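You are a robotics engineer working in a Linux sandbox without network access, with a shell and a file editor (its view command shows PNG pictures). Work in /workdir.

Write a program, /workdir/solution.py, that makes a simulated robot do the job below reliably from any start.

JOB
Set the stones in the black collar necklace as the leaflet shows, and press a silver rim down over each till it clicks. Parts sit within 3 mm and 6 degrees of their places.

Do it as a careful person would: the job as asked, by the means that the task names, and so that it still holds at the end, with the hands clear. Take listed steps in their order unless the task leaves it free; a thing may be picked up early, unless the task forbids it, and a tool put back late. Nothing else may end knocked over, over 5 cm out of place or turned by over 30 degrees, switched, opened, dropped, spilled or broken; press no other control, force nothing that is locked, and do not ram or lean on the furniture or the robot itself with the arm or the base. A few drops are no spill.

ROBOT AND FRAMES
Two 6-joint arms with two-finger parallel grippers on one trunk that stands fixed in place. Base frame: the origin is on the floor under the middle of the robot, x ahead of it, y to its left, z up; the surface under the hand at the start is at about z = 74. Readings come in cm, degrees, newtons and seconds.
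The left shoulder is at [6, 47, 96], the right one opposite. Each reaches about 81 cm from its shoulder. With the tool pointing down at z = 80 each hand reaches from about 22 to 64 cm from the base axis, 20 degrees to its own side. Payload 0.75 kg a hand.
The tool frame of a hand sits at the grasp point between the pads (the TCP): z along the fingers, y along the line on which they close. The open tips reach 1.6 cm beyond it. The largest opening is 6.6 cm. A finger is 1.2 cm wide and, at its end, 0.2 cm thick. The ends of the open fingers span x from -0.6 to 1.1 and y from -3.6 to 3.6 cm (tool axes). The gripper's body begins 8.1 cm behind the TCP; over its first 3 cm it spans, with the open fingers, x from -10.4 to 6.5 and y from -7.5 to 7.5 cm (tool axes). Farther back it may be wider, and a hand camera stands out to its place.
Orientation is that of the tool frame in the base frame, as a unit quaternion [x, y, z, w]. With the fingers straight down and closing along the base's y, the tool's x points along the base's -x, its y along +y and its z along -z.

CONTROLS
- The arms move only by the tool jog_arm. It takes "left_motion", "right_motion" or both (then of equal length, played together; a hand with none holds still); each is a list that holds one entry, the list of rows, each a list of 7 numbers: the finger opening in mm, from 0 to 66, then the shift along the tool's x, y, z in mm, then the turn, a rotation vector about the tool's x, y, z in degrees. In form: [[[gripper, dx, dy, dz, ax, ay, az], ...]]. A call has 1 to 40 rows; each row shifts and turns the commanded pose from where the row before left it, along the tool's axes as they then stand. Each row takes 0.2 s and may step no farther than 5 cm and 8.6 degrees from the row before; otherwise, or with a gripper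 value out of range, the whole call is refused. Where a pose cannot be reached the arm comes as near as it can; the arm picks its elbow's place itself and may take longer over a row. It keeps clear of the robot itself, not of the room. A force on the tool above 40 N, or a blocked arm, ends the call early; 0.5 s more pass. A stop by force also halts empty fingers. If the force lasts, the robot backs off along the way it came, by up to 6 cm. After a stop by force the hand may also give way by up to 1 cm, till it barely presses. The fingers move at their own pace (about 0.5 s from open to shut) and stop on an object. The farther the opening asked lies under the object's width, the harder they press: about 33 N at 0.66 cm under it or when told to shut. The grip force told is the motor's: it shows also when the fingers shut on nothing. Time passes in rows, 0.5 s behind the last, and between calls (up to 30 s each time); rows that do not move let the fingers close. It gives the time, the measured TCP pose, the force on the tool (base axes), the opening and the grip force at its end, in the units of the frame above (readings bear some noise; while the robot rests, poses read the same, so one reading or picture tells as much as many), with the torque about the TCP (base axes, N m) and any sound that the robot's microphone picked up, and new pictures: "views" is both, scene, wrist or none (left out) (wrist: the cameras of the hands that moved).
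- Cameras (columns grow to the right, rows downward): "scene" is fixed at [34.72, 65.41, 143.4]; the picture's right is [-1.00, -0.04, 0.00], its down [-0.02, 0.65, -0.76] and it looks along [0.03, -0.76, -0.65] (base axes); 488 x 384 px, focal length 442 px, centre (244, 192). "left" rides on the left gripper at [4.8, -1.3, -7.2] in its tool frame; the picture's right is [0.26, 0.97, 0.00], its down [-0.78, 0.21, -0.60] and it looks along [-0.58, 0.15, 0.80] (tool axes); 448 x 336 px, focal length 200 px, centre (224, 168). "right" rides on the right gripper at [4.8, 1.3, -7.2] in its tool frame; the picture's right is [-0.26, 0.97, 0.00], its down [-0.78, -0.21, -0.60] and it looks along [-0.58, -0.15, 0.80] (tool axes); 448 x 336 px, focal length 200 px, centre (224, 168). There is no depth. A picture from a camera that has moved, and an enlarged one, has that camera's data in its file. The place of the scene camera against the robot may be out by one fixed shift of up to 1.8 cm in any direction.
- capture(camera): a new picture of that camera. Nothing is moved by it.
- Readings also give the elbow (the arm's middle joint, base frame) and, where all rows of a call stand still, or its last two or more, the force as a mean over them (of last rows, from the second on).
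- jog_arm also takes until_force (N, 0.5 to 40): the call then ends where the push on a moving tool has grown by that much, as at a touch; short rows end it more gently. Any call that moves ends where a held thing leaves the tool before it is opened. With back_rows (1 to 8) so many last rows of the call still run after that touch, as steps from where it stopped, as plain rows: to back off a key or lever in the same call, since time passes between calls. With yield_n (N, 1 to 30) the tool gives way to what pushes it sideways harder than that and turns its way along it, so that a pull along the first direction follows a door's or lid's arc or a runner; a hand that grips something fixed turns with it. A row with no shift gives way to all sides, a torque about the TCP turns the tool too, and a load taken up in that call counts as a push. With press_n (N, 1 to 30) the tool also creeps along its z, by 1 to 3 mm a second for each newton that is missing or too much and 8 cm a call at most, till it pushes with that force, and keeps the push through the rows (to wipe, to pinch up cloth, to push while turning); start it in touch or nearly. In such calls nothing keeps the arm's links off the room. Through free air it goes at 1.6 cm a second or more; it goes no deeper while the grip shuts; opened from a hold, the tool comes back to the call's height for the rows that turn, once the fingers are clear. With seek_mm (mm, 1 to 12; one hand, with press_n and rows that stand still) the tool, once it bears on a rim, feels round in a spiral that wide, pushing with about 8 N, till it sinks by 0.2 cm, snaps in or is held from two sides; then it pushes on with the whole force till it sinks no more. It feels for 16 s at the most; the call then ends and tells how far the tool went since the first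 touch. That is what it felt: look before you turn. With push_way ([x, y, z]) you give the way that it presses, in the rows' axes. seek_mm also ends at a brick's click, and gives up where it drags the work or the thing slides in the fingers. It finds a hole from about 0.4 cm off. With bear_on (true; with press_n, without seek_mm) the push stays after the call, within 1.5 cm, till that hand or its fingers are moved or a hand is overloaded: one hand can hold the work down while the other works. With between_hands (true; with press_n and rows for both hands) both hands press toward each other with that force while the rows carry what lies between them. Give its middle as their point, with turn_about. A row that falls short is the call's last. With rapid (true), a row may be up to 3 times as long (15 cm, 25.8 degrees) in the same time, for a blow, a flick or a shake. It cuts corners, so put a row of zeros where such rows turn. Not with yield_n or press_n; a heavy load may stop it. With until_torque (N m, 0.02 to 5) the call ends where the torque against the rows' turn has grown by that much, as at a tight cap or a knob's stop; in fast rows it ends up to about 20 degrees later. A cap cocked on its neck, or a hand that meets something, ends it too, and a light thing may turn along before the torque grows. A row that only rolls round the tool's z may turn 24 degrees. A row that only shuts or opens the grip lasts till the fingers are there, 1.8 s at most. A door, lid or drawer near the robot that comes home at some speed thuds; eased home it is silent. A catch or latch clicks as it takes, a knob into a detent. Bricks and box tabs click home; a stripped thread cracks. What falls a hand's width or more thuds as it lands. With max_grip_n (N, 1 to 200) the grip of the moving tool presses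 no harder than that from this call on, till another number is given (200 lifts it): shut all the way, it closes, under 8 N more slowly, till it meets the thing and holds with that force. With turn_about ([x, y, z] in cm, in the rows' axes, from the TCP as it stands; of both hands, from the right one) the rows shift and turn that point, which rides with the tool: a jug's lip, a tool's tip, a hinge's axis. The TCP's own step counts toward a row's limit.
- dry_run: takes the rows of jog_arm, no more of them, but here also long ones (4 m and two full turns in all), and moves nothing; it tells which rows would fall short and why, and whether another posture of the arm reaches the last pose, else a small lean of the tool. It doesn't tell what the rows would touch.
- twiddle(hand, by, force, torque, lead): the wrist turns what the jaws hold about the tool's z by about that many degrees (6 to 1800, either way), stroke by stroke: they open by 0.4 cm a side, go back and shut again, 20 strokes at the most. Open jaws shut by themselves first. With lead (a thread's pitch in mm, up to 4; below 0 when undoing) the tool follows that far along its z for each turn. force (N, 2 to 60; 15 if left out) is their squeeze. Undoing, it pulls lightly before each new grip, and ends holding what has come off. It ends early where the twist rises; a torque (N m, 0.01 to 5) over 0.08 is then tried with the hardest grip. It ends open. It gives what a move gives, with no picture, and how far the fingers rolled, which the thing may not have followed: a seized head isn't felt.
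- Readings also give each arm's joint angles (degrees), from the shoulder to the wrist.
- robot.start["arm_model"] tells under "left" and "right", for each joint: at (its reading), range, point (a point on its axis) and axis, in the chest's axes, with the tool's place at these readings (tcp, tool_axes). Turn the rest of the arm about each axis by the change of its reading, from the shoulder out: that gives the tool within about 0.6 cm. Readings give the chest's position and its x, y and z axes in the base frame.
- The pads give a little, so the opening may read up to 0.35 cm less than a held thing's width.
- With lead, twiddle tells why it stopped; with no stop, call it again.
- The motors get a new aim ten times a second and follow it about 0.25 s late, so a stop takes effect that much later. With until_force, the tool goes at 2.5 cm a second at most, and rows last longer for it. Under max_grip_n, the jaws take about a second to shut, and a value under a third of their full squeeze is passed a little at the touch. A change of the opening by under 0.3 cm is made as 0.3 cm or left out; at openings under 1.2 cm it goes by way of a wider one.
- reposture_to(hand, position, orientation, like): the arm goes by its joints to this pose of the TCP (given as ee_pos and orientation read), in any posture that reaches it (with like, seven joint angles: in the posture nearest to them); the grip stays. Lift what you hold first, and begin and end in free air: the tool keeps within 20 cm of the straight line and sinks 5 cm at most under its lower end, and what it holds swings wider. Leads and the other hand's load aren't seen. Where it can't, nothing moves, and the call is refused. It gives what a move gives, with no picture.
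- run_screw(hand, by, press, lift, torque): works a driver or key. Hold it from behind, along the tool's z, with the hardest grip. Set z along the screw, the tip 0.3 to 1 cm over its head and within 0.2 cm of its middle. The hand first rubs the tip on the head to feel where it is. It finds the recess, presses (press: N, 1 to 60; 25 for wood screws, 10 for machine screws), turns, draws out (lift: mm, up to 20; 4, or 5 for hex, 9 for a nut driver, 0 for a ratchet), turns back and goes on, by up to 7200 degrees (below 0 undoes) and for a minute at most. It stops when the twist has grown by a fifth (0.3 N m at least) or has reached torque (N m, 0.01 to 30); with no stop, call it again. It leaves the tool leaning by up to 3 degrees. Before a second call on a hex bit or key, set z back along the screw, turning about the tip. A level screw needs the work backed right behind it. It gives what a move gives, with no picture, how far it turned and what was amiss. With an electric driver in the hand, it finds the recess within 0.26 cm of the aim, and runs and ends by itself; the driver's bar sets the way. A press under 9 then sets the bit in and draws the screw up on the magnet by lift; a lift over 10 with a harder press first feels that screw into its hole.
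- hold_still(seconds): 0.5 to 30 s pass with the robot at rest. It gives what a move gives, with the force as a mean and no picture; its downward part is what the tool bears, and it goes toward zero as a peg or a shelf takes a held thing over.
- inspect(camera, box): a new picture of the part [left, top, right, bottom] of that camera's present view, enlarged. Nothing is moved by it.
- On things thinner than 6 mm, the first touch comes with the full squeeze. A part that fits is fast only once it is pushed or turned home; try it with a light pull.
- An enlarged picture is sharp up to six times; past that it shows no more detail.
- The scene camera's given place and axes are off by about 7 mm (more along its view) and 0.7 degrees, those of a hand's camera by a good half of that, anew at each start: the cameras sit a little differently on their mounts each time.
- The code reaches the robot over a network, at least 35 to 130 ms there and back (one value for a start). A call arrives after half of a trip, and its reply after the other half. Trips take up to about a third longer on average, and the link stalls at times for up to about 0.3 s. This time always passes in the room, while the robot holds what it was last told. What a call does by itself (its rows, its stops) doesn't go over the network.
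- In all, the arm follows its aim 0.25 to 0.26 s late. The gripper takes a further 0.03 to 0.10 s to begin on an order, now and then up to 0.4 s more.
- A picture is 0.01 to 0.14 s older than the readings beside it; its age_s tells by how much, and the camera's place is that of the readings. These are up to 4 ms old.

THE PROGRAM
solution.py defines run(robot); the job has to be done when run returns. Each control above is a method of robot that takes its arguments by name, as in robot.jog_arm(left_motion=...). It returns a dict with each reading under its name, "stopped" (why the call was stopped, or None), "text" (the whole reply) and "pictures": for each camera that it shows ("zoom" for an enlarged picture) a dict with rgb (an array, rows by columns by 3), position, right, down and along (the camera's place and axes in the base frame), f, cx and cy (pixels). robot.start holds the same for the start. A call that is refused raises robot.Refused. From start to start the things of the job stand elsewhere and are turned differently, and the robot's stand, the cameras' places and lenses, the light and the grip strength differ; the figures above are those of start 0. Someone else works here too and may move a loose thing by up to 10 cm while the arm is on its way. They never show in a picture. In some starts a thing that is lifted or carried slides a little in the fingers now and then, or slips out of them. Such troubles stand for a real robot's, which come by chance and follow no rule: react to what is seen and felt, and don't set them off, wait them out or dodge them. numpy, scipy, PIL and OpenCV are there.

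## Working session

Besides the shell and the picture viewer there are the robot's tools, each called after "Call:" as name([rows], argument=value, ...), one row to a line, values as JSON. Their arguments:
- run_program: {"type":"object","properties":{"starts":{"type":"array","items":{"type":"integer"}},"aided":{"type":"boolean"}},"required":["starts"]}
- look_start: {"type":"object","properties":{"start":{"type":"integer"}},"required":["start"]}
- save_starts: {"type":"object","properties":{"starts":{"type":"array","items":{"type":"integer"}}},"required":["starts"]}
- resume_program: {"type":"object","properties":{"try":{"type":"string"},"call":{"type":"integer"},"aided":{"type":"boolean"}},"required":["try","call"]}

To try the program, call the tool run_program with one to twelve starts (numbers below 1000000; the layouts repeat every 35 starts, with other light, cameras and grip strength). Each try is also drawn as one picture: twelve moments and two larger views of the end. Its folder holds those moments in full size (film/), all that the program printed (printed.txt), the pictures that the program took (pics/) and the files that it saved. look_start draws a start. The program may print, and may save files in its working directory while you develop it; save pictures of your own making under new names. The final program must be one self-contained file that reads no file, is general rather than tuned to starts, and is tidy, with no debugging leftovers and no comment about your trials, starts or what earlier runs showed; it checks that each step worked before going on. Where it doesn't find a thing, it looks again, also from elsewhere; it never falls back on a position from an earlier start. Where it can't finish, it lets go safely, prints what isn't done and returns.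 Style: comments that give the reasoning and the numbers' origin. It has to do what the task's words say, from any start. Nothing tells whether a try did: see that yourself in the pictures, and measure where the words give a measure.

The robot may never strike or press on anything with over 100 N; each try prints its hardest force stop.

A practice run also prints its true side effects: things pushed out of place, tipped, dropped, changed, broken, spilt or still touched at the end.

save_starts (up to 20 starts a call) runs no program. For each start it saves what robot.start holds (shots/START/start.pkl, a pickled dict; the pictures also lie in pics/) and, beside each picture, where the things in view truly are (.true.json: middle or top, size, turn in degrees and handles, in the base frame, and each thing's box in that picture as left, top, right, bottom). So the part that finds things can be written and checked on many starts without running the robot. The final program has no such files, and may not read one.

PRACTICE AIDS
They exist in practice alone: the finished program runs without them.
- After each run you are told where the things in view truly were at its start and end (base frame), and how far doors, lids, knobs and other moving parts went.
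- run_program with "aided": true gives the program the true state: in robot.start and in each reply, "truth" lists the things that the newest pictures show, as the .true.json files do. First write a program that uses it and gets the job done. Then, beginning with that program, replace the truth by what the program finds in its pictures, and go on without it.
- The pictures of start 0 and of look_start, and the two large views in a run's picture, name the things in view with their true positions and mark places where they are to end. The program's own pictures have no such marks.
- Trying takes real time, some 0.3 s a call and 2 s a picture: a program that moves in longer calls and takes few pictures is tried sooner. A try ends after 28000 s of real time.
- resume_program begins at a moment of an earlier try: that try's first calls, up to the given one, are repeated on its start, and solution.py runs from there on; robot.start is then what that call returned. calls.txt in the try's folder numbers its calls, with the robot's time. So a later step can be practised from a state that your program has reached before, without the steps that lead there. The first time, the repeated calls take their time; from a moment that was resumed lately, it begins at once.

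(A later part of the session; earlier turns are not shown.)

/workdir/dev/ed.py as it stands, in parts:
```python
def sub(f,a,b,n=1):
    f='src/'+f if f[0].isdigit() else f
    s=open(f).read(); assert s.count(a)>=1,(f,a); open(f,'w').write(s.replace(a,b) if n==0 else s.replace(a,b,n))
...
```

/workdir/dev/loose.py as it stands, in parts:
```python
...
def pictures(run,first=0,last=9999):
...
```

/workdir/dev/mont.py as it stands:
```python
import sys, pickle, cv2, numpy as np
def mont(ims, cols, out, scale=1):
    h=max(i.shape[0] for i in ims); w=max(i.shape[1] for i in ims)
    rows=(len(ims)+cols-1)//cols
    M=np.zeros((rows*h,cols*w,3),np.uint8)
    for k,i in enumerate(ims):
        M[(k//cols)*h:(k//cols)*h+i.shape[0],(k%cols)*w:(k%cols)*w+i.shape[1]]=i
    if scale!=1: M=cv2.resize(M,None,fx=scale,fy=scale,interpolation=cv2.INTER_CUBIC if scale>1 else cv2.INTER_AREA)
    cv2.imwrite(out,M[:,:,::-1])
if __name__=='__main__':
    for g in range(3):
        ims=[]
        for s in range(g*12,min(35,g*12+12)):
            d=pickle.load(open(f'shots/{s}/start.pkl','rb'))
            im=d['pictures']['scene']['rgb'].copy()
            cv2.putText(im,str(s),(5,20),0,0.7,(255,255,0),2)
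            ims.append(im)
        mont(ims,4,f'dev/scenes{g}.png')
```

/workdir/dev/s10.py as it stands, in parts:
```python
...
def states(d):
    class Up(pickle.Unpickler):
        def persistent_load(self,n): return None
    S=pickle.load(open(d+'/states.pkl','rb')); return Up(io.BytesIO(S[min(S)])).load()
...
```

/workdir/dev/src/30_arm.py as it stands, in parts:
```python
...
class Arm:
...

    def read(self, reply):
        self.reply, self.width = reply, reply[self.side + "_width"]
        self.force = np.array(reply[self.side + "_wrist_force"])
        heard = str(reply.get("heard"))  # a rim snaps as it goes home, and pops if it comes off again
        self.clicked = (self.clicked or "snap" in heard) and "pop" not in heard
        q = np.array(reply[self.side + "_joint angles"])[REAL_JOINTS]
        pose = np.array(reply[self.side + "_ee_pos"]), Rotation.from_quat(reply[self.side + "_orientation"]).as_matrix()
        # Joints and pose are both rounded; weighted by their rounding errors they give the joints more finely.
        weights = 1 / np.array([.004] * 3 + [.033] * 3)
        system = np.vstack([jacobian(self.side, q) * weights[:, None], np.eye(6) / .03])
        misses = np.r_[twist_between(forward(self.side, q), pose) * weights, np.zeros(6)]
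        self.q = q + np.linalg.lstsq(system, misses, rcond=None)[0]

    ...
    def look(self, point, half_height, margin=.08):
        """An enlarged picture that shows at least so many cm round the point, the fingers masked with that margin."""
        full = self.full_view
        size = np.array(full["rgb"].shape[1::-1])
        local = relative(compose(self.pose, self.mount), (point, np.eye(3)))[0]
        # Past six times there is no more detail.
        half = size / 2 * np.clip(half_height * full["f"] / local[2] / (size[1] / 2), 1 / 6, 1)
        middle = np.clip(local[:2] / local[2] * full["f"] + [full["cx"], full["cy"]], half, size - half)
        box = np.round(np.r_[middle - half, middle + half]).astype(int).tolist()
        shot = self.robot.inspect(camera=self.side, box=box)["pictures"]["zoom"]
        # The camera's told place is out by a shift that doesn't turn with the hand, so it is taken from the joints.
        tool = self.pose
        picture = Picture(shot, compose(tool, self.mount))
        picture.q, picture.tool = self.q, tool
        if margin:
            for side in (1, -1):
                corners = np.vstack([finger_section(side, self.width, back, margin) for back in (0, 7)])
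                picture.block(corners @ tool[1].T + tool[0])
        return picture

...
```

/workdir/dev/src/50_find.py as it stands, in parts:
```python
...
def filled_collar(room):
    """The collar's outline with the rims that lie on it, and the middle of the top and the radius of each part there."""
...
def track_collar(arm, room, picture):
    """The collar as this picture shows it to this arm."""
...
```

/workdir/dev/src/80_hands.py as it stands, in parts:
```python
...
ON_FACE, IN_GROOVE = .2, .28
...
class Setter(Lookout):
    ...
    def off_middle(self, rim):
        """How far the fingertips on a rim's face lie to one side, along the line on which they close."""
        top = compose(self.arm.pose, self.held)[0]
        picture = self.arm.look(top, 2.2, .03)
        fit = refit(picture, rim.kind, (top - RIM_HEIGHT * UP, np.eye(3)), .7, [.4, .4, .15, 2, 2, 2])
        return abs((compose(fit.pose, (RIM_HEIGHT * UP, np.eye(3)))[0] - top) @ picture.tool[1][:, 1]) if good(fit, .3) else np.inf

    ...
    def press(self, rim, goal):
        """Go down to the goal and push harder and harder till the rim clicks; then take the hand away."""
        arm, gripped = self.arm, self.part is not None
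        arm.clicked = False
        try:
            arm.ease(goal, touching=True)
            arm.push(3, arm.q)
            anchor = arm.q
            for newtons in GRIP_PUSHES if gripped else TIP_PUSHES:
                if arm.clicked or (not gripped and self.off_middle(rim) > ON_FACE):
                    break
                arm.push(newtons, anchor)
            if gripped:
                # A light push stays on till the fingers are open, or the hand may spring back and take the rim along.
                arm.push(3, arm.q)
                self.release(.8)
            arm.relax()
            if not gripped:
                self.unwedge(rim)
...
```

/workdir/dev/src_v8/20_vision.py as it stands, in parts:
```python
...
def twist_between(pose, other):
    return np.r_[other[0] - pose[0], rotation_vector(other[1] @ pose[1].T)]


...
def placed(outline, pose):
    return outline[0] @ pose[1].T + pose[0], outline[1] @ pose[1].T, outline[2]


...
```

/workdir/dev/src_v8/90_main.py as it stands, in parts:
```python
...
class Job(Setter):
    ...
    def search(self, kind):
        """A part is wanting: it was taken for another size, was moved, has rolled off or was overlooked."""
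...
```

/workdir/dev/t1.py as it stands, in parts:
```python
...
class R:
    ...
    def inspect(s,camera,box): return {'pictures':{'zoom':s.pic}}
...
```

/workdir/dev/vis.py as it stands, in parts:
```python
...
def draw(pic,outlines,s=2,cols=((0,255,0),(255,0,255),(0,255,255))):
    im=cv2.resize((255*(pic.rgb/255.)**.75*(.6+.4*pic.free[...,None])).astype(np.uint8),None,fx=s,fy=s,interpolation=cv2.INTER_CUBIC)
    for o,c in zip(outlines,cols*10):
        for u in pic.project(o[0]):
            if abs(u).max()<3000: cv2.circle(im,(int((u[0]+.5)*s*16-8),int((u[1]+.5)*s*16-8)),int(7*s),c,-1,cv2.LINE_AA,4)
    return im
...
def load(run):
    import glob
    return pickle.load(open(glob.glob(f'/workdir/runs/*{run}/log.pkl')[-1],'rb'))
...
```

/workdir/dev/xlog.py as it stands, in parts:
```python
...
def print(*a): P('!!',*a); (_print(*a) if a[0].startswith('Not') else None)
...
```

```bash
cd /workdir/dev; cat src/20_vision.py; sed -n 1,121p src/25_shapes.py
```

```text
# ---------------------------------------------------------------- pictures and outline fitting
# Everything is found by laying the outline of a known shape over a picture. An outline is a tuple of
# points, their tangents and the length that each point stands for. A pose is (position, axes).
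ORIGIN = np.zeros(3), np.eye(3)


def shifted(pose, twist):
    """The pose shifted (cm) and turned about its own origin (degrees), both in base axes."""
    return pose[0] + twist[:3], rotation(twist[3:]) @ pose[1]


def twist_between(pose, other):
    return np.r_[other[0] - pose[0], rotation_vector(other[1] @ pose[1].T)]


def compose(outer, inner):
    return outer[0] + outer[1] @ inner[0], outer[1] @ inner[1]


def relative(outer, pose):
    return outer[1].T @ (pose[0] - outer[0]), outer[1].T @ pose[1]


def polyline(points, spacing):
    """Outline along the straight pieces between the points."""
    pieces = []
    for a, b in zip(points[:-1], points[1:]):
        a, b = np.asarray(a, float), np.asarray(b, float)
        n = int(np.ceil(np.linalg.norm(b - a) / spacing))
        pieces.append((a + np.outer((np.arange(n) + .5) / n, b - a), np.tile(unit(b - a), (n, 1)),
                       np.full(n, np.linalg.norm(b - a) / n)))
    return joined(pieces)


def circle(centre, radius, spacing, weight=1.):
    n = int(np.ceil(2 * np.pi * radius / spacing))
    a = (np.arange(n) + .5) * 2 * np.pi / n
    return (centre + radius * np.c_[np.cos(a), np.sin(a), 0 * a], np.c_[-np.sin(a), np.cos(a), 0 * a],
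            np.full(n, weight * 2 * np.pi * radius / n))


def joined(outlines):
    return tuple(np.concatenate(column) for column in zip(*outlines))


def only(outline, keep):
    return tuple(column[keep] for column in outline)


def placed(outline, pose):
    return outline[0] @ pose[1].T + pose[0], outline[1] @ pose[1].T, outline[2]


def lookup(image, pixels):
    """Values of an image between its pixels; pixels has the shape (rows, columns, 2)."""
    return cv2.remap(image, pixels.astype(np.float32), None, cv2.INTER_LINEAR, borderMode=cv2.BORDER_REPLICATE)


class Picture:
    """A picture with its camera's pose and a mask of what the fingers leave free."""

    def __init__(self, shot, pose):
        self.rgb = np.ascontiguousarray(shot["rgb"])
        self.focal = shot["f"]
        self.centre = np.array([shot["cx"], shot["cy"]]) - .5
        self.pose = pose
        self.smooth = cv2.GaussianBlur(self.rgb.astype(np.float32), (0, 0), .8)
        self.free = np.zeros(self.rgb.shape[:2], np.uint8)
        self.free[3:-3, 3:-3] = 1
        self.heeded = np.ones_like(self.free)
        self.fields = {}

    def heeding(self, mask):
        """A copy in which edges count only on this mask."""
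        other = copy.copy(self)
        other.heeded, other.fields = mask, {}
        return other

    def block(self, corners):
        """Mask out the convex hull of these points."""
        pixels = np.clip(self.project(corners), -2e4, 2e4).astype(np.int32)
        cv2.fillConvexPoly(self.free, cv2.convexHull(pixels), 0)

    def project(self, points):
        v = (points - self.pose[0]) @ self.pose[1]
        return v[..., :2] / np.maximum(v[..., 2:], .3) * self.focal + self.centre

    def ray(self, pixel):
        v = (np.asarray(pixel, float) - self.centre) / self.focal
        return unit(np.concatenate([v, np.ones(v.shape[:-1] + (1,))], -1) @ self.pose[1].T)

    def at_height(self, pixel, z):
        ray = self.ray(pixel)
        return self.pose[0] + ray * (z - self.pose[0][2]) / np.minimum(ray[..., 2:], -1e-3)

    def scale(self, point):
        """Pixels per cm at that point."""
        return self.focal / max((point - self.pose[0]) @ self.pose[1][:, 2], .3)

    def shows(self, points):
        u, v = np.clip(self.project(points), 0, np.array(self.free.shape[::-1]) - 1).round().astype(int).T
        return self.free[v, u] > 0

    def trace(self, outline):
        """Pixels, unit normals and lengths (pixels) of an outline."""
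        pixels = self.project(outline[0])
        along = (self.project(outline[0] + .01 * outline[1]) - pixels) * 100
        return pixels, unit(along)[:, ::-1] * [1, -1], np.linalg.norm(along, axis=1) * outline[2]

    def edges(self, pixels, normals, reach):
        """The best edge within reach along each normal: its offset and its contrast (0 for none)."""
        steps = np.arange(-np.ceil(reach) - 1, np.ceil(reach) + 1.1, .5)
        line = pixels[:, None] + steps[:, None] * normals[:, None]
        along = normals[:, None, ::-1] * [1, -1]
        profile = sum(lookup(self.smooth, line + k * along) for k in (-1.5, 0, 1.5)) / 3
        slope = np.linalg.norm(profile[:, 2:] - profile[:, :-2], axis=2) / (profile.mean((1, 2))[:, None] + 20)
        before, middle, after = slope[:, :-2], slope[:, 1:-1], slope[:, 2:]
        steps = steps[2:-2]
        merit = np.sqrt(np.minimum(middle, .3)) * np.exp(-(steps / reach) ** 2) * (middle >= before) * (middle > after)
        merit *= lookup(self.heeded, line[:, 2:-2])
        best = np.arange(len(pixels)), merit.argmax(1)
        a, b, c = before[best], middle[best], after[best]
        offsets = steps[best[1]] + .25 * np.clip((a - c) / (a - 2 * b + c - 1e-9), -1, 1)
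        return offsets, np.where(merit[best] > 0, b, 0)

    def field(self, cell):
        """Edge directions as doubled angles on a grid of so many pixels: near 1 in size on a clear edge."""
        if cell not in self.fields:
            tone = cv2.GaussianBlur(np.log(self.smooth + 20), (0, 0), .6 * cell)
            dx, dy = (cv2.Sobel(tone, cv2.CV_32F, *d, scale=cell / 8)[::cell, ::cell] for d in ((1, 0), (0, 1)))
            doubled = np.dstack([(dx * dx - dy * dy).sum(2), 2 * (dx * dy).sum(2)])
            size = np.linalg.norm(doubled, axis=2)
            # Only what stands out against its surroundings counts, so soft shadows drop out.
            self.fields[cell] = doubled / (size + .025 ** 2 + .6 * cv2.GaussianBlur(size, (0, 0), 2))[..., None]
        return self.fields[cell] * (self.free * self.heeded)[::cell, ::cell, None]

    def scores(self, outlines, reach, cell):
        """For each outline a map of the edge length that it covers when shifted by up to reach pixels."""
        n, field = int(np.ceil(reach / cell)), self.field(cell)
        limit = np.array(field.shape[1::-1]) + n
        field = np.pad(field, ((2 * n, 2 * n), (2 * n, 2 * n), (0, 0)))
        for outline in outlines:
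            pixels, normals, lengths = self.trace(outline)
            cells = np.round(pixels / cell).astype(int)
            near = ((cells >= -n) & (cells < limit)).all(1)
            if not near.any():
                yield np.zeros((2 * n + 1, 2 * n + 1))
                continue
            cells, (x, y) = cells[near], normals[near].T
            low, high = cells.min(0), cells.max(0) + 1
            template = np.zeros((*(high - low)[::-1], 2), np.float32)
            np.add.at(template, tuple((cells - low).T[::-1]), np.c_[x * x - y * y, 2 * x * y] * lengths[near, None])
            yield cv2.matchTemplate(field[low[1] + n:high[1] + 3 * n, low[0] + n:high[0] + 3 * n], template, cv2.TM_CCORR)

    def slide(self, outline_at, poses, reach, cell):
        """Shift each pose across the view, by up to reach cm, to where it fits best; gives the scores and the poses."""
        merits, found = [], []
        maps = self.scores([outline_at(pose) for pose in poses], reach * self.scale(poses[0][0]), cell)
        for (position, axes), scores in zip(poses, maps):
            shift = (np.array(cv2.minMaxLoc(scores)[3]) - len(scores) // 2) * cell
            merits.append(scores.max() / self.scale(poses[0][0]))
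            found.append((position + self.pose[1][:, :2] @ shift / self.scale(position), axes))
        return np.array(merits), found

    def best_slide(self, outline_at, poses, reach, cell):
        merits, found = self.slide(outline_at, poses, reach, cell)
        return found[merits.argmax()]

    def levelled(self, middle, half_width, scale):
        """The view round a point as if the camera looked straight down, with so many pixels to the cm there."""
        size, height = int(2 * half_width * scale), self.pose[0][2] - middle[2]
        axes = turn(0, 180)
        centre = size / 2 - (middle - self.pose[0]) @ axes[:, :2] * scale
        grid = np.stack(np.meshgrid(*[np.arange(size) + .5] * 2), -1)
        pixels = self.project(self.pose[0] + np.dstack([(grid - centre) / scale, np.full((size, size), height)]) @ axes.T)
        rgb = cv2.GaussianBlur(self.rgb, (0, 0), max(.4 * self.scale(middle) / scale, .1))
        level = Picture(dict(rgb=lookup(rgb, pixels), f=scale * height, cx=centre[0], cy=centre[1]), (self.pose[0], axes))
        level.free = cv2.erode(lookup(self.free, pixels), np.ones((3, 3)))
        return level


@dataclass
class Fit:
    pose: tuple
    information: np.ndarray  # of the twist, from the edges alone
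    length: float            # cm of outline in view
    matched: float           # cm of it that lie on an edge


def align(picture, outline_at, pose, spread, reaches, expected=None):
    """Pull a rigid outline onto the picture's edges; spread is how far (cm, degrees) it may lie from expected."""
    expected = expected or pose
    prior = np.diag(1 / np.square(spread)) if np.ndim(spread) == 1 else np.linalg.inv(spread)
    for reach in reaches:
        outline = outline_at(pose)
        outline = only(outline, picture.shows(outline[0]))
        if len(outline[0]) < 8:
            return Fit(pose, np.zeros((6, 6)), 0, 0)
        pixels, normals, lengths = picture.trace(outline)
        offsets, contrast = picture.edges(pixels, normals, reach)
        local = (outline[0] - picture.pose[0]) @ picture.pose[1]
        pull = np.c_[normals, -(normals * local[:, :2]).sum(1) / local[:, 2]] * picture.focal / local[:, 2:]
        pull = pull @ picture.pose[1].T
        slopes = np.c_[pull, np.radians(np.cross(outline[0] - pose[0], pull))]
        # Edge errors hang together over some 20 pixels, so that length counts as one sample of 0.5 pixels.
        clear = contrast ** 2 / (contrast ** 2 + .03 ** 2)
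        trust = clear * lengths / 20 / .5 ** 2
        off, twist = twist_between(expected, pose), np.zeros(6)
        for _ in range(4):
            miss = offsets - slopes @ twist
            weights = trust / (1 + (miss / max(.6, reach / 3)) ** 2) ** 2
            information = slopes.T @ (slopes * weights[:, None])
            twist = np.linalg.solve(information + prior, slopes.T @ (weights * offsets) - prior @ off)
        pose = shifted(pose, twist)
    near = np.exp(-((offsets - slopes @ twist) / max(1.2, reach / 2)) ** 2)
    scale = picture.scale(pose[0])
    return Fit(pose, information, lengths.sum() / scale, (clear * near * lengths).sum() / scale)

# ---------------------------------------------------------------- the work's shapes
# All measured in enlarged pictures. The collar's frame lies on the board's top under the middle of the wooden
# disc that the collar is laid round; its x points to the disc's key, away from the cups.
BOARD_THICK, BOARD_MIDDLE, BOARD_HALF = 1.1, np.array([-3.5, 0]), np.array([12., 28])
PLATE_TOP, CUP_FLOOR, DISC_TOP, CUP_TOP = .32, .4, .45, .8
DISC_RADIUS, CUP_CIRCLE, CUP_WALL = 6., 8., .19
CUP_ANGLES = (0, 27, 51.45, 73.95)
STONE_RADII = (1.3, 1.1, .95, .8)


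def on_collar(angle, radius, z):
    a = np.radians(angle)
    return np.stack([-radius * np.cos(a), radius * np.sin(a), z + 0 * a], -1)


def collar_outline():
    key = [[6.1, 1.43, DISC_TOP], [7, 1.43, DISC_TOP], [7, -1.43, DISC_TOP], [6.1, -1.43, DISC_TOP]]
    angles = np.linspace(-75, 75, 61)
    edge = on_collar(angles, np.interp(abs(angles), range(0, 76, 15), (9.96, 9.92, 9.8, 9.7, 9.58, 9.41)), PLATE_TOP)
    end = np.array([[-.79, 8.62, PLATE_TOP], [.6, 6.87, PLATE_TOP]])
    pieces = [polyline(points, .3) for points in (key, np.vstack([end[::-1] * [1, -1, 1], edge, end]))]
    disc = circle([0, 0, DISC_TOP], DISC_RADIUS, .3)
    pieces.append(only(disc, disc[0][:, 0] < 0))
    for angle, radius in zip(CUP_ANGLES, STONE_RADII):
        pieces += [circle(on_collar(a, CUP_CIRCLE, CUP_TOP), radius + CUP_WALL, .25) for a in {angle, -angle}]
    return joined(pieces)


COLLAR = collar_outline()


class Kind:
    """A turned part, given by its profile as (radius, height) corners and the weight of those that show as creases.
    Its frame lies in the middle of its base."""

    def __init__(self, name, size, profile, creases, hue=None):
        self.name, self.size, self.hue = name, size, hue
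        self.profile, self.creases = np.array(profile), creases
        self.radius, self.height = self.profile.max(0)
        self.solid = np.zeros((150, 200), np.uint8)  # the section, in tenths of a mm
        cv2.fillPoly(self.solid, [np.round(np.vstack([self.profile * [-1, 1], self.profile[::-1]]) * 100).astype(int)
                                  if hue else np.round(self.profile * 100).astype(int)], 1)
        self.solid = cv2.erode(self.solid, np.ones((3, 3)))
        self.solid[0] = 0
        self.views = {}

    def view(self, angle, distance):
        """The outline for an eye in the x-z plane, that many degrees off the axis and that far away."""
        if (angle, distance) not in self.views:
            way = turn(1, angle)[:, 2]
            pieces = [circle([0, 0, self.profile[i, 1]], self.profile[i, 0], .12, weight) for i, weight in self.creases.items()]
            # A smooth face draws a line where it turns away from the eye.
            for a, b in zip(self.profile[:-1], self.profile[1:]):
                if b[1] - a[1] > .3 and abs(b[0] - a[0]) < .01 and way[0] * distance > 1.05 * a[0]:
                    x = a[0] ** 2 / (way[0] * distance)
                    pieces += [polyline([[x, y, a[1]], [x, y, b[1]]], .12) for y in np.sqrt(a[0] ** 2 - x * x) * np.array([1, -1])]
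            if self.hue:
                stretch = np.array([self.radius - LEDGE] * 2 + [self.height - SHOULDER_HEIGHT])
                points, tangents, lengths = placed(circle(0, 1, .12), (0, turn(1, np.degrees(np.arctan2(*(way / stretch)[::2])))))
                dome = (points * stretch + [0, 0, SHOULDER_HEIGHT], unit(tangents * stretch),
                        lengths * np.linalg.norm(tangents * stretch, axis=1))
                pieces.append(only(dome, points[:, 2] > .15))
            outline = joined(pieces)
            toward_eye = unit(self.height / 2 * UP + distance * way - outline[0])
            sight = outline[0][:, None] + np.arange(.04, 3.5, .03)[:, None] * toward_eye[:, None]
            radius, height = np.hypot(sight[..., 0], sight[..., 1]), sight[..., 2]
            hidden = self.solid[np.clip(height * 100, 0, 149).astype(int), np.clip(radius * 100, 0, 199).astype(int)]
            self.views[angle, distance] = only(outline, ~hidden.any(1))
        return self.views[angle, distance]

    def outline(self, pose, eye):
        sight = eye - pose[0] - pose[1][:, 2] * self.height / 2
        angle = 3 * int(round(angle_between(sight, pose[1][:, 2]) / 3))
        distance = 1.4 ** round(np.log(np.linalg.norm(sight)) / np.log(1.4))
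        return placed(self.view(angle, distance), (pose[0], axes_along(pose[1][:, 2], sight)))

    def rest_height(self, tilt):
        """Height of the grip point over level ground that the part touches with this tilt."""
        radius, height = self.profile.T
        return (radius * abs(np.sin(np.radians(tilt))) + (GRIP_HEIGHT - height) * np.cos(np.radians(tilt))).max()

    def hull(self, pose, margin=0.):
        """Points whose convex hull holds the part."""
        rings = [circle([0, 0, z], self.radius + margin, .5)[0] for z in (-margin, self.height + margin)]
        return np.vstack(rings) @ pose[1].T + pose[0]


def axes_along(z, toward=(1., .01, .02)):
    """Axes with this z, and with x as near to the other direction as can be."""
    y = unit(np.cross(z, toward))
    return np.stack([np.cross(y, z), y, z], -1)


SHOULDER_HEIGHT, LEDGE, RIM_HEIGHT = .72, .2, .9
RESTING = .15       # of a rim's base over the seat, before it has clicked
GRIP_HEIGHT = .5    # the grip point, on a part's axis: within its straight wall and about at its centre of mass


def grip_point(pose):
    return pose[0] + GRIP_HEIGHT * pose[1][:, 2]


def stone(name, size, hue):
    r, height = STONE_RADII[size], (1.3, 1.2, 1.2, 1.1)[size]
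    a = np.radians(np.arange(0, 91, 10))
    dome = np.c_[(r - LEDGE) * np.cos(a), SHOULDER_HEIGHT + (height - SHOULDER_HEIGHT) * np.sin(a)]
    return Kind(name + " stone", size, [(r - .12, 0), (r, .11), (r, SHOULDER_HEIGHT), *dome], dict.fromkeys(range(4), 1), hue)


def rim(name, size):
    r = STONE_RADII[size]
    profile = [(r + .275, 0), (r + .4, 0), (r + .4, .85), (r + .35, RIM_HEIGHT), (r - .15, RIM_HEIGHT), (r - .15, .7),
               (r + .2, .6)]
    # Of the chamfer's two edges, often only one shows.
    return Kind(name + " rim", size, profile, {0: 1, 1: 1, 2: .5, 3: .6, 4: 1, 5: 1})


# The leaflet's colours from the middle cup outward, with their hue on OpenCV's scale of 180.
STONES = [stone("large purple", 0, 149), stone("medium teal", 1, 86), stone("small red", 2, 3), stone("tiny blue", 3, 115)]
SPARES = [stone("medium yellow", 1, 20), stone("small green", 2, 58)]
RIMS = [rim(name, size) for size, name in enumerate(("large", "medium", "small", "tiny"))]
```

```bash
cd /workdir/dev; cat loose.py; cat > loose6.py <<'E'
from loose import *
from mont import mont
ims=[]
for a,b in ((82,84),(95,97),(101,102),(254,254)):
  for i,tag,arm,room,p in pictures('051_start154',a,b):
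    f=track_collar(arm,room,p); print(i,tag[:5],'%.2f/%3.0f %s'%(f.matched/f.length,f.length,twist_between(room.collar,f.pose).round(2)))
    ims.append(draw(p,[placed(filled_collar(room)[0],f.pose)],1))
mont(ims,3,'m.png',1)
E
python3 loose6.py
```

```text
import sys,re,io,pickle,glob
from vis import *
np.set_printoptions(suppress=True,precision=2,linewidth=200)
def state(blob):
    class Up(pickle.Unpickler):
        def persistent_load(self,n): return None if n=='robot' else K[n]
    d=Up(io.BytesIO(blob)).load(); arms={}
    for a in d['arms']:
        arm=Arm.__new__(Arm); arm.__dict__.update(a); arms[arm.side]=arm
    room=Room(d['room']['collar'])
    room.parts=[Part(**{k:v for k,v in p.items()}|dict(cup=None if p['cup'] is None else room.cups[p['cup']])) for p in d['room']['parts']]
    return arms,room
def pictures(run,first=0,last=9999):
    d=glob.glob(f'/workdir/runs/{run}')[0]; L=pickle.load(open(d+'/log.pkl','rb')); S=pickle.load(open(d+'/states.pkl','rb')); step=None; prev=''
    for l in open(d+'/out.txt'):
        if 'STEP call' in l: step=int(l.split()[-1])
        m=re.search(r'over #(\d+)|refit sits #(\d+)|colour .* #(\d+)',l)
        if m and step and not(m[3] and ' collar ' not in prev):
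            i=int(m[1] or m[2] or m[3])
            if first<=i<=last:
                e=L[i]; arms,room=state(S[step]); arm=arms[e['side']]; p=unpack(e['pics'][0]); arm.q=p.q; room.collar=e['collar']
                if e['tag']=='watch': p.block(K[e['kind']].hull(e['prior'],.05))
                if e['tag']=='sits': p.block(K[e['kind']].hull(e['prior'],.3))
                yield i,e['tag'],arm,room,p
        prev=l
def track(arm,room,picture,spread):
    outline, posts = filled_collar(room)
    eye = room.local(picture.pose[0])
    for top, radius in posts:
        points = outline[0]
        shares = np.linspace(0, 1, 4)[:, None, None] * (top[2] + .1 - points[:, 2:]) / (eye[2] - points[:, 2:])
        apart = np.linalg.norm((points + shares * (eye - points) - top)[..., :2], axis=2).min(0)
        outline = only(outline, (apart > radius + .08) | (points[:, 2] > top[2] - .01))
    scale = picture.scale(room.collar[0])
    guess = picture.best_slide(lambda pose: placed(outline, pose), [room.collar], 1, 2)
    return align(picture, lambda pose: placed(outline, pose), guess,
                 2 * arm.doubt(room.collar[0]) + np.diag(spread) ** 2, (.2 * scale, .12 * scale, 3, 2, 2), room.collar)
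if __name__=='__main__':
  for run,a,b in (('050_start141',140,175),('050_start141',255,280),('049_start133',264,310)):
    print(run)
    for i,tag,arm,room,p in pictures(run,a,b):
        o=[]
        for s in ([.1,.1,.1,.1,.1,.3],[.4,.4,.4,2,2,2]):
            f=track(arm,room,p,s); t=twist_between(room.collar,f.pose); o.append('%.2f/%3.0f %s'%(f.matched/f.length,f.length,t.round(1)))
        print(i,tag[:5],*o,sep='  ')
82 watch 0.80/ 28 [ 0.27  0.08  0.32 -0.29 -0.11  0.69]
83 colou 0.67/ 30 [-0.   -0.    0.04 -0.13  0.11 -0.02]
84 colou 0.72/ 34 [-0.01 -0.01  0.05 -0.3   0.5  -1.89]
95 watch 0.67/ 27 [ 0.19  0.27  0.24  0.03 -0.28 -0.9 ]
96 watch 0.78/ 26 [ 0.2   0.23  0.58 -1.28 -1.57 -0.69]
97 watch 0.63/ 28 [ 0.12  0.32 -0.01 -0.04  0.49  0.11]
101 watch 0.78/ 26 [ 0.18  0.26  0.48 -1.16 -1.32 -1.81]
102 watch 0.65/ 25 [ 0.09  0.33 -0.05  0.07  0.33  0.1 ]
254 watch 0.67/ 19 [ 0.17  0.11  0.12  0.23 -0.14 -0.11]
```

View /workdir/dev/m.png

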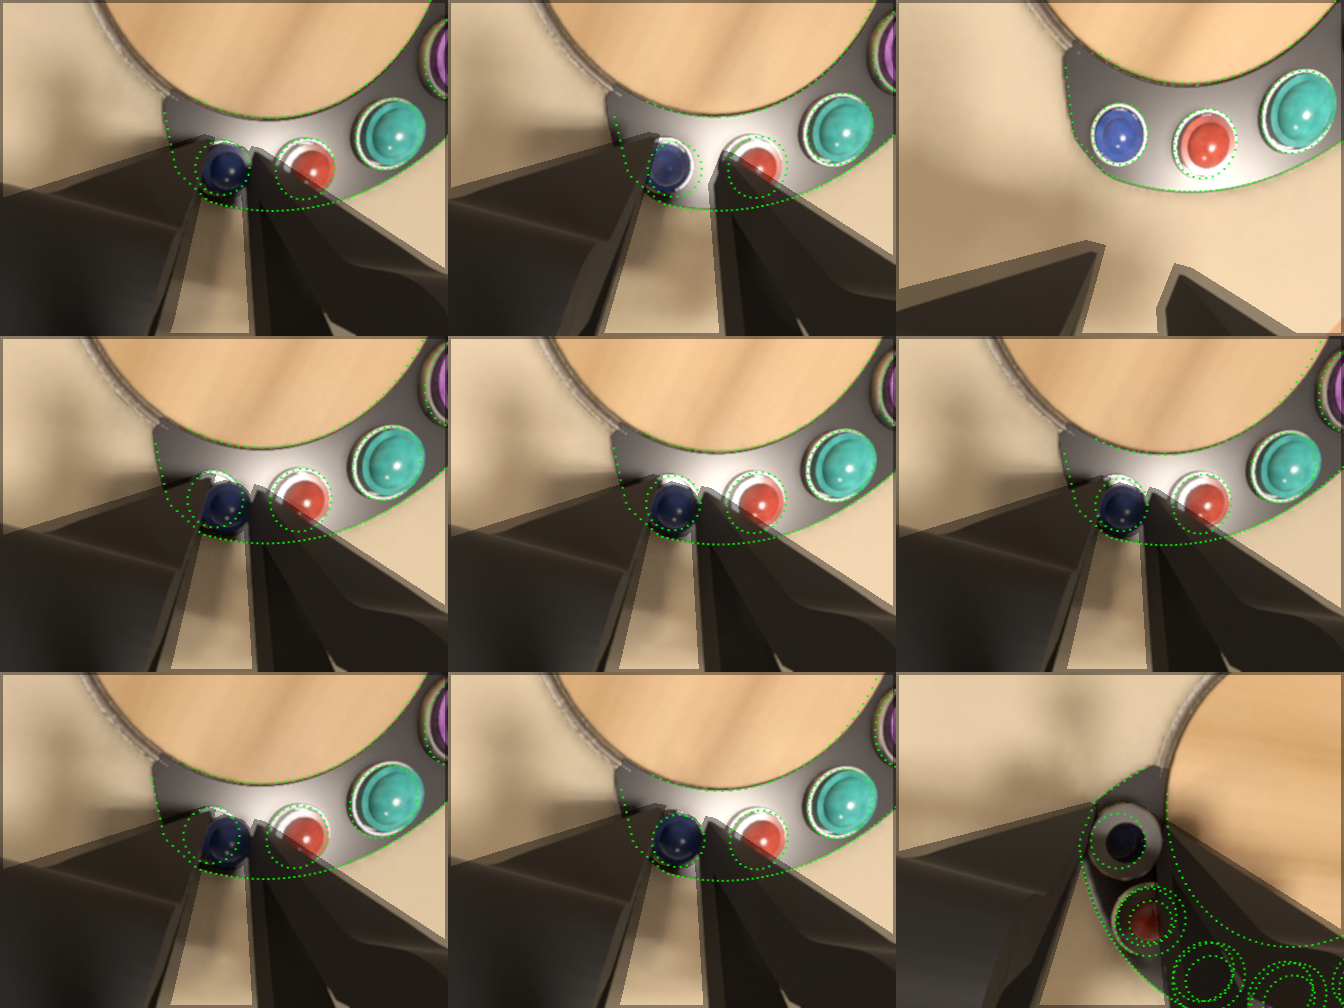

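```bash
cd /workdir/dev; python3 - <<'E'
from ed import *
sub('30_arm.py','''    def read(self, reply):
        self.reply, self.width = reply, reply[self.side + "_width"]
        self.force = np.array(reply[self.side + "_wrist_force"])
        heard = str(reply.get("heard"))  # a rim snaps as it goes home, and pops if it comes off again
        self.clicked = (self.clicked or "snap" in heard) and "pop" not in heard
''','''    def listen(self, reply):
        """A rim snaps as it goes home, and pops if it comes off again. Any reply may tell of it, a picture's too."""
        heard = str(reply.get("heard"))
        if "snap" in heard or "pop" in heard:
            self.clicked = heard.rfind("snap") > heard.rfind("pop")
        return reply

    def read(self, reply):
        self.reply, self.width = self.listen(reply), reply[self.side + "_width"]
        self.force = np.array(reply[self.side + "_wrist_force"])
''')
sub('30_arm.py','shot = self.robot.inspect(camera=self.side, box=box)["pictures"]["zoom"]','shot = self.listen(self.robot.inspect(camera=self.side, box=box))["pictures"]["zoom"]')
E
./build.sh; ls ../runs | sed 's/_.*//' | sort | uniq -c | tail -14; grep -h "heard" ../runs/0[345]*/out.txt | sed 's/.*heard//' | cut -c1-30 | awk '{print $1,$2}' | sort | uniq -c | sort -rn | head; cat tslip.py; cat src/35_room.py | sed -n 1,120p
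```

```text
      1 038
     12 039
      1 041
     12 042
      6 043
      1 044
      1 045
      1 046
      1 047
      1 048
     12 049
     12 050
     12 051
      1 052
      2 snap 
      1 snap [54.68
      1 pop [49.81
      1 None [54.9
      1 None [54.4
      1 None [51.74
      1 None [51.62
      1 None [51.47
      1 None [51.3
      1 None [50.47
# signed tip offsets on the rim's face through each tip press -> tslip.pkl
import sys,glob,re,pickle
from vis import *
out=[]
for r in sys.argv[1:]:
  for d in sorted(glob.glob(f'/workdir/runs/{r}_start*')):
    L=pickle.load(open(d+'/log.pkl','rb'))
    lines=[l for l in open(d+'/out.txt') if 'press tips' in l]
    groups=[]; last=-9
    for i,e in enumerate(L):
        if e['tag']=='face':
            if i!=last+1: groups.append([])
            groups[-1].append(e); last=i
    if len(groups)!=len(lines): print('mismatch',d,len(groups),len(lines)); continue
    for g,l in zip(groups,lines):
        rec=dict(run=d.split('/')[-1],t=int(l[:4]),side=g[0]['side'],kind=g[0]['kind'],N=[int(x) for x in re.findall(r' (\d+):z',l)],snap='SNAP' in l,q=[],off=[],tool=[])
        for e in g:
            tool=e['pics'][0]['tool']; top=e['prior'][0]+RIM_HEIGHT*UP; rim=compose(e['fit'],(RIM_HEIGHT*UP,np.eye(3)))[0]
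            y=tool[1][:,1]; x=unit(np.cross(y,UP)); x*=np.sign(x@tool[1][:,0])
            rec['off'].append([(top-rim)@x,(top-rim)@y]); rec['q'].append(e['pics'][0]['q']); rec['tool'].append(tool)
        out.append(rec)
pickle.dump(out,open('tslip.pkl','wb')); print(len(out))
# ---------------------------------------------------------------- what stands where, and room for the hand
TABLE_GUESS = 74.                   # the table's height as the task gives it
STAND_FRONT, STAND_TOP = 18., 83.3  # the robot's own stand
CLUTTER = 52.   # from this far beside the collar on, jars and the like stand on the table, up to 10 cm tall
TALLEST = 2.4   # cm over the board: a large rim on its edge beside it, or any part lying on it, is no higher
COLLAR_RADIUS, BOARD_BACK = 10., BOARD_MIDDLE[0] + BOARD_HALF[0]
COLLAR_PLAY = 4  # degrees that the collar can turn either way round its disc before its ends meet the key


@dataclass(eq=False)
class Cup:
    size: int
    angle: float

    def pose(self, collar, z=CUP_FLOOR):
        return compose(collar, (on_collar(self.angle, CUP_CIRCLE, z), np.eye(3)))


@dataclass(eq=False)
class Part:
    kind: Kind
    pose: tuple
    merit: float = 0        # of its fit in the survey; infinite once it has been seen from near
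    examined: bool = False  # whether its kind and pose come from a close look
    cup: Cup = None         # once it lies in its cup, or on it
    fast: bool = False      # whether a rim has clicked
    tries: int = 0          # how often it has been gone for since it was last lifted
    looks: int = 0          # close looks in a row that left doubt
    stances: list = field(default_factory=list)  # the tool axes that it has been taken or pressed with where it lies

    @property
    def axis(self):
        return self.pose[1][:, 2]

    @property
    def middle(self):
        return self.pose[0] + self.axis * self.kind.height / 2

    @property
    def tilt(self):
        return angle_between(self.axis, UP)


def hand_points(opening):
    """Points on the fingers and on the low edges of the gripper's body, in the tool frame."""
    points = []
    for side in (1, -1):
        for back in (0, .3, .6, 1, 1.5, 2.2, 3.2, 4.5, 6):
            inner_back, outer_back, inner_front, outer_front = finger_section(side, opening, back)
            points += [inner_back, inner_front, *np.linspace(outer_back, outer_front, 4)]
    rails = (-10.4, -9.6), (-10.4, -8.1), (-8.9, -8.1), (5, -8.1), (6.5, -8.1), (6.5, -9.6)
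    points += [[x, y, z] for x, z in rails for y in np.linspace(-7.5, 7.5, 11)]
    return np.array(points + [[x, y, -16] for x in (-10.4, 9) for y in (-7.5, 7.5)])


# The corners of the open fingers' ends, of the body's front and of the body with the camera farther back.
CORNERS = np.array([[x, y, z] for xs, width, z in (((-.2, .9), 3.6, TIP_Z), ((-10.4, 6.5), 7.5, -8.1), ((-10.4, 9), 7.5, -16))
                    for x in xs for y in (width, -width)])
NO_LOAD = np.zeros((0, 3))


def above(across, up):
    """Distance to a thing that reaches down to the table, from the distances to its side and to its top."""
    return np.where((across > 0) & (up > 0), np.hypot(across, up), np.maximum(across, up))


def off_stand(points):
    return above(points[..., 0] - STAND_FRONT, points[..., 2] - STAND_TOP)


class Room:
    def __init__(self, collar):
        self.collar = self.board = collar  # the board's frame is that of the collar as it is laid out
        self.leaflet = BOARD_BACK + 1  # its foot, in the board's frame: 2 to 6 cm behind the board
        self.parts = []
        self.load = NO_LOAD  # points round the part that is carried, in the tool frame
        self.cups = [Cup(size, angle) for size, a in enumerate(CUP_ANGLES) for angle in sorted({a, -a})]

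    @property
    def board_top(self):
        return self.collar[0][2]

    def local(self, points):
        return (points - self.board[0]) @ self.board[1]

    def beside_board(self, points):
        """Distance from the board's edge, below zero on the board."""
        return (abs(self.local(points)[..., :2] - BOARD_MIDDLE) - BOARD_HALF).max(-1)

    def off_board(self, point):
        """The way out over the board's nearest edge."""
        way = self.local(point)[:2] - BOARD_MIDDLE
        edge = np.argmax(abs(way) - BOARD_HALF)
        return np.sign(way[edge]) * self.board[1][:, edge]

    def beside_collar(self, points):
        return np.linalg.norm(self.local(points)[..., :2], axis=-1) - COLLAR_RADIUS

    def ground(self, point):
        """The height of what a part lies on whose middle is there."""
        if self.beside_collar(point) < 0:
            return self.board_top + PLATE_TOP
        # Right at the board's edge, the middle's height helps to tell.
        return self.board_top - BOARD_THICK * (self.beside_board(point) + np.clip((self.board_top - point[2]) / 2, -.3, .3) > .4)

    def cup_near(self, point, reach):
        """The cup whose axis passes within reach of the point, or None."""
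        return next((cup for cup in self.cups if np.linalg.norm((cup.pose(self.collar)[0] - point)[:2]) < reach), None)

    def rimmed(self, cup):
        return any(part.cup is cup and not part.kind.hue for part in self.parts)

    def on_table(self, points):
        """Whether points lie on the table's free part, between the robot's stand and the leaflet."""
        x, y, _ = np.moveaxis(self.local(points), -1, 0)
        return (points[..., 0] > STAND_FRONT + 1) & (abs(y) < CLUTTER) & (x < BOARD_BACK + np.where(abs(y) < 24, 5.5, 10))

    def move_collar(self, seen):
        """The board is loose and creeps under a push, and what lies on it goes along. A small turn is the collar's own."""
        position, yaw = np.r_[seen[0][:2], self.board_top], rotation_vector(seen[1])[2]
```

```bash
cd /workdir/dev; python3 - <<'E'
from ed import *
sub('30_arm.py','''        if "snap" in heard or "pop" in heard:
            self.clicked = heard.rfind("snap") > heard.rfind("pop")
''','''        self.clicked = (self.clicked or "snap" in heard) and "pop" not in heard
''')
sub('80_hands.py','''                if arm.clicked or (not gripped and self.off_middle(rim) > ON_FACE):
''','''                if (not gripped and self.off_middle(rim) > ON_FACE) or arm.clicked:
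''')
E
cat > bench0.py <<'E'
# collect pictures over the outer cups (hover and seat checks) -> bench.pkl
from loose import *
out=[]
for d in sorted(glob.glob('/workdir/runs/04[29]_start*')+glob.glob('/workdir/runs/05[01]_start*')):
    try: L=pickle.load(open(d+'/log.pkl','rb')); S=pickle.load(open(d+'/states.pkl','rb'))
    except Exception as e: print(d,e); continue
    step=None; prev=''; cup=None; grp=0
    for l in open(d+'/out.txt'):
        if 'STEP call' in l: step=int(l.split()[-1]); cup=None
        m=re.search(r'(PLAN|PRESS) (\w+ \w+(?: stone)?).* cup (\S+)',l)
        if m: cup=float(m[3]); grp+=1; what=m[1]+' '+m[2]
        m=re.search(r'over #(\d+)|refit sits #(\d+)|colour .* #(\d+)',l)
        if m and step and cup is not None and abs(cup)>50 and not(m[3] and ' collar ' not in prev):
            i=int(m[1] or m[2] or m[3]); e=L[i]
            if e['tag']=='watch' and float(l.split()[-1].strip(']') or l.split()[-2])>1.7: prev=l; continue
            if e['tag']!='overp': out.append(dict(run=d.split('/')[-1],i=i,grp=grp,cup=cup,what=what,e=e,blob=S[step]))
        prev=l
pickle.dump(out,open('bench.pkl','wb')); print(len(out))
import collections; print(collections.Counter(o['e']['tag'] for o in out))
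E
python3 bench0.py; ls -la bench.pkl; sed -n 120,135p src/35_room.py; cat src/40_calibrate.py
```

```text
1900
Counter({'watch': 1274, 'sits': 364, 'colour': 262})
-rw-r--r-- 1 agent agent 405937978 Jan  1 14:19 bench.pkl
        position, yaw = np.r_[seen[0][:2], self.board_top], rotation_vector(seen[1])[2]
        own = np.clip(rotation_vector(seen[1] @ self.board[1].T)[2], -COLLAR_PLAY, COLLAR_PLAY)
        collar, board = (position, turn(2, yaw)), (position, turn(2, yaw - own))
        for part in self.parts:
            if self.beside_collar(part.middle) < 0:
                part.pose = compose(collar, relative(self.collar, part.pose))
            elif self.beside_board(part.middle) < .4:
                part.pose = compose(board, relative(self.board, part.pose))
        self.collar, self.board = collar, board

    def furniture(self, points):
        """Distance from the stand, the clutter and the leaflet, which leans back by 28 degrees; a lamp hangs to its left."""
        x, y, z = np.moveaxis(self.local(points), -1, 0)
        leaflet = self.leaflet + np.where(y < 25, .46 * (z + BOARD_THICK), 4) - x
        return np.min([leaflet, above(CLUTTER - abs(y), z - 10), off_stand(points) - 1], 0)

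# ---------------------------------------------------------------- calibration
def finger_outline(opening):
    """The edges that the camera sees against the table: the fingers' ends and the two edges that run back."""
    pieces = []
    for side in (1, -1):
        inner_back, _, inner_front, outer_front = finger_section(side, opening, 0)
        far = finger_section(side, opening, 2)
        pieces.append(polyline([far[0], inner_back, inner_front, outer_front, far[3]], .08))
    return joined(pieces)


def fit_mount(arm):
    """Correct the camera's place on the hand by where it sees the fingertips; says whether it found them."""
    tips = compose(arm.pose, (TIP_Z * UP, np.eye(3)))[0]
    picture = arm.look(tips, 3.6, margin=0)
    outline = finger_outline(arm.width)
    position, axes = picture.tool
    # The told place is out by about 0.4 cm across the view and by more along it; this covers five times that.
    guesses = [(position + depth * picture.pose[1][:, 2], axes) for depth in np.arange(-3, 3.1, .2)]
    guess = picture.best_slide(lambda pose: placed(outline, pose), guesses, 2, 3)
    fit = align(picture, lambda pose: placed(outline, pose), guess, [1, 1, 1, .4, .4, .4], (8, 5, 3, 2, 2))
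    if fit.matched < .75 * fit.length or fit.length < 6:
        return False
    arm.mount = relative(fit.pose, picture.pose)
    return True


def collar_at(pose):
    return placed(COLLAR, pose)


def search_collar(picture, middle, reach, turns):
    """The collar in a picture, within reach of a point and turned by one of these angles, or None."""
    level = picture.levelled(middle, reach + 11, 8)
    guesses = [(middle + height * UP, turn(2, angle)) for angle in turns for height in (-1, 0, 1)]
    scale = picture.scale(middle)
    merits, guesses = level.slide(collar_at, guesses, reach, 2)
    fits = [align(picture, collar_at, guesses[i], [1, 1, 1, 4, 4, 4], (.5 * scale, .4 * scale, .25 * scale, .15 * scale, 3, 2, 2))
            for i in np.argsort(-merits)[:3]]
    best = max(fits, key=lambda fit: fit.matched)
    return best if best.matched > max(.6 * best.length, 20) else None


def calibrate(arms, room, sightings):
    """Find the joints' offsets and the collar's pose that explain all sightings (arm, picture, fit) best."""
    seen = []
    for arm, picture, fit, doubt in sightings:
        weights = np.linalg.cholesky(np.linalg.inv(np.linalg.inv(fit.information) + doubt)).T
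        seen.append((arms.index(arm), picture.q, relative(picture.pose, fit.pose), weights))
    offsets = [arm.offsets for arm in arms]

    def misses(x):
        collar = x[:3], turn(2, x[3])
        # The task gives the table's height, and says that the wrist is out by degrees and the rest by less.
        out = [[(x[2] - TABLE_GUESS - BOARD_THICK) / .3], x[4:] / np.tile([1, 1, 1, 3, 3, 3], len(arms))]
        for i, q, in_camera, weights in seen:
            camera = compose(forward(arms[i].side, q + x[4 + 6 * i:10 + 6 * i]), arms[i].mount)
            out.append(weights @ twist_between(compose(camera, in_camera), collar))
        return np.concatenate(out)

    first = np.r_[room.collar[0], rotation_vector(room.collar[1])[2], *offsets]
    x = least_squares(misses, first, loss="soft_l1", f_scale=2, max_nfev=12).x
    room.collar = room.board = x[:3], turn(2, x[3])
    for i, arm in enumerate(arms):
        arm.offsets = x[4 + 6 * i:10 + 6 * i]
```

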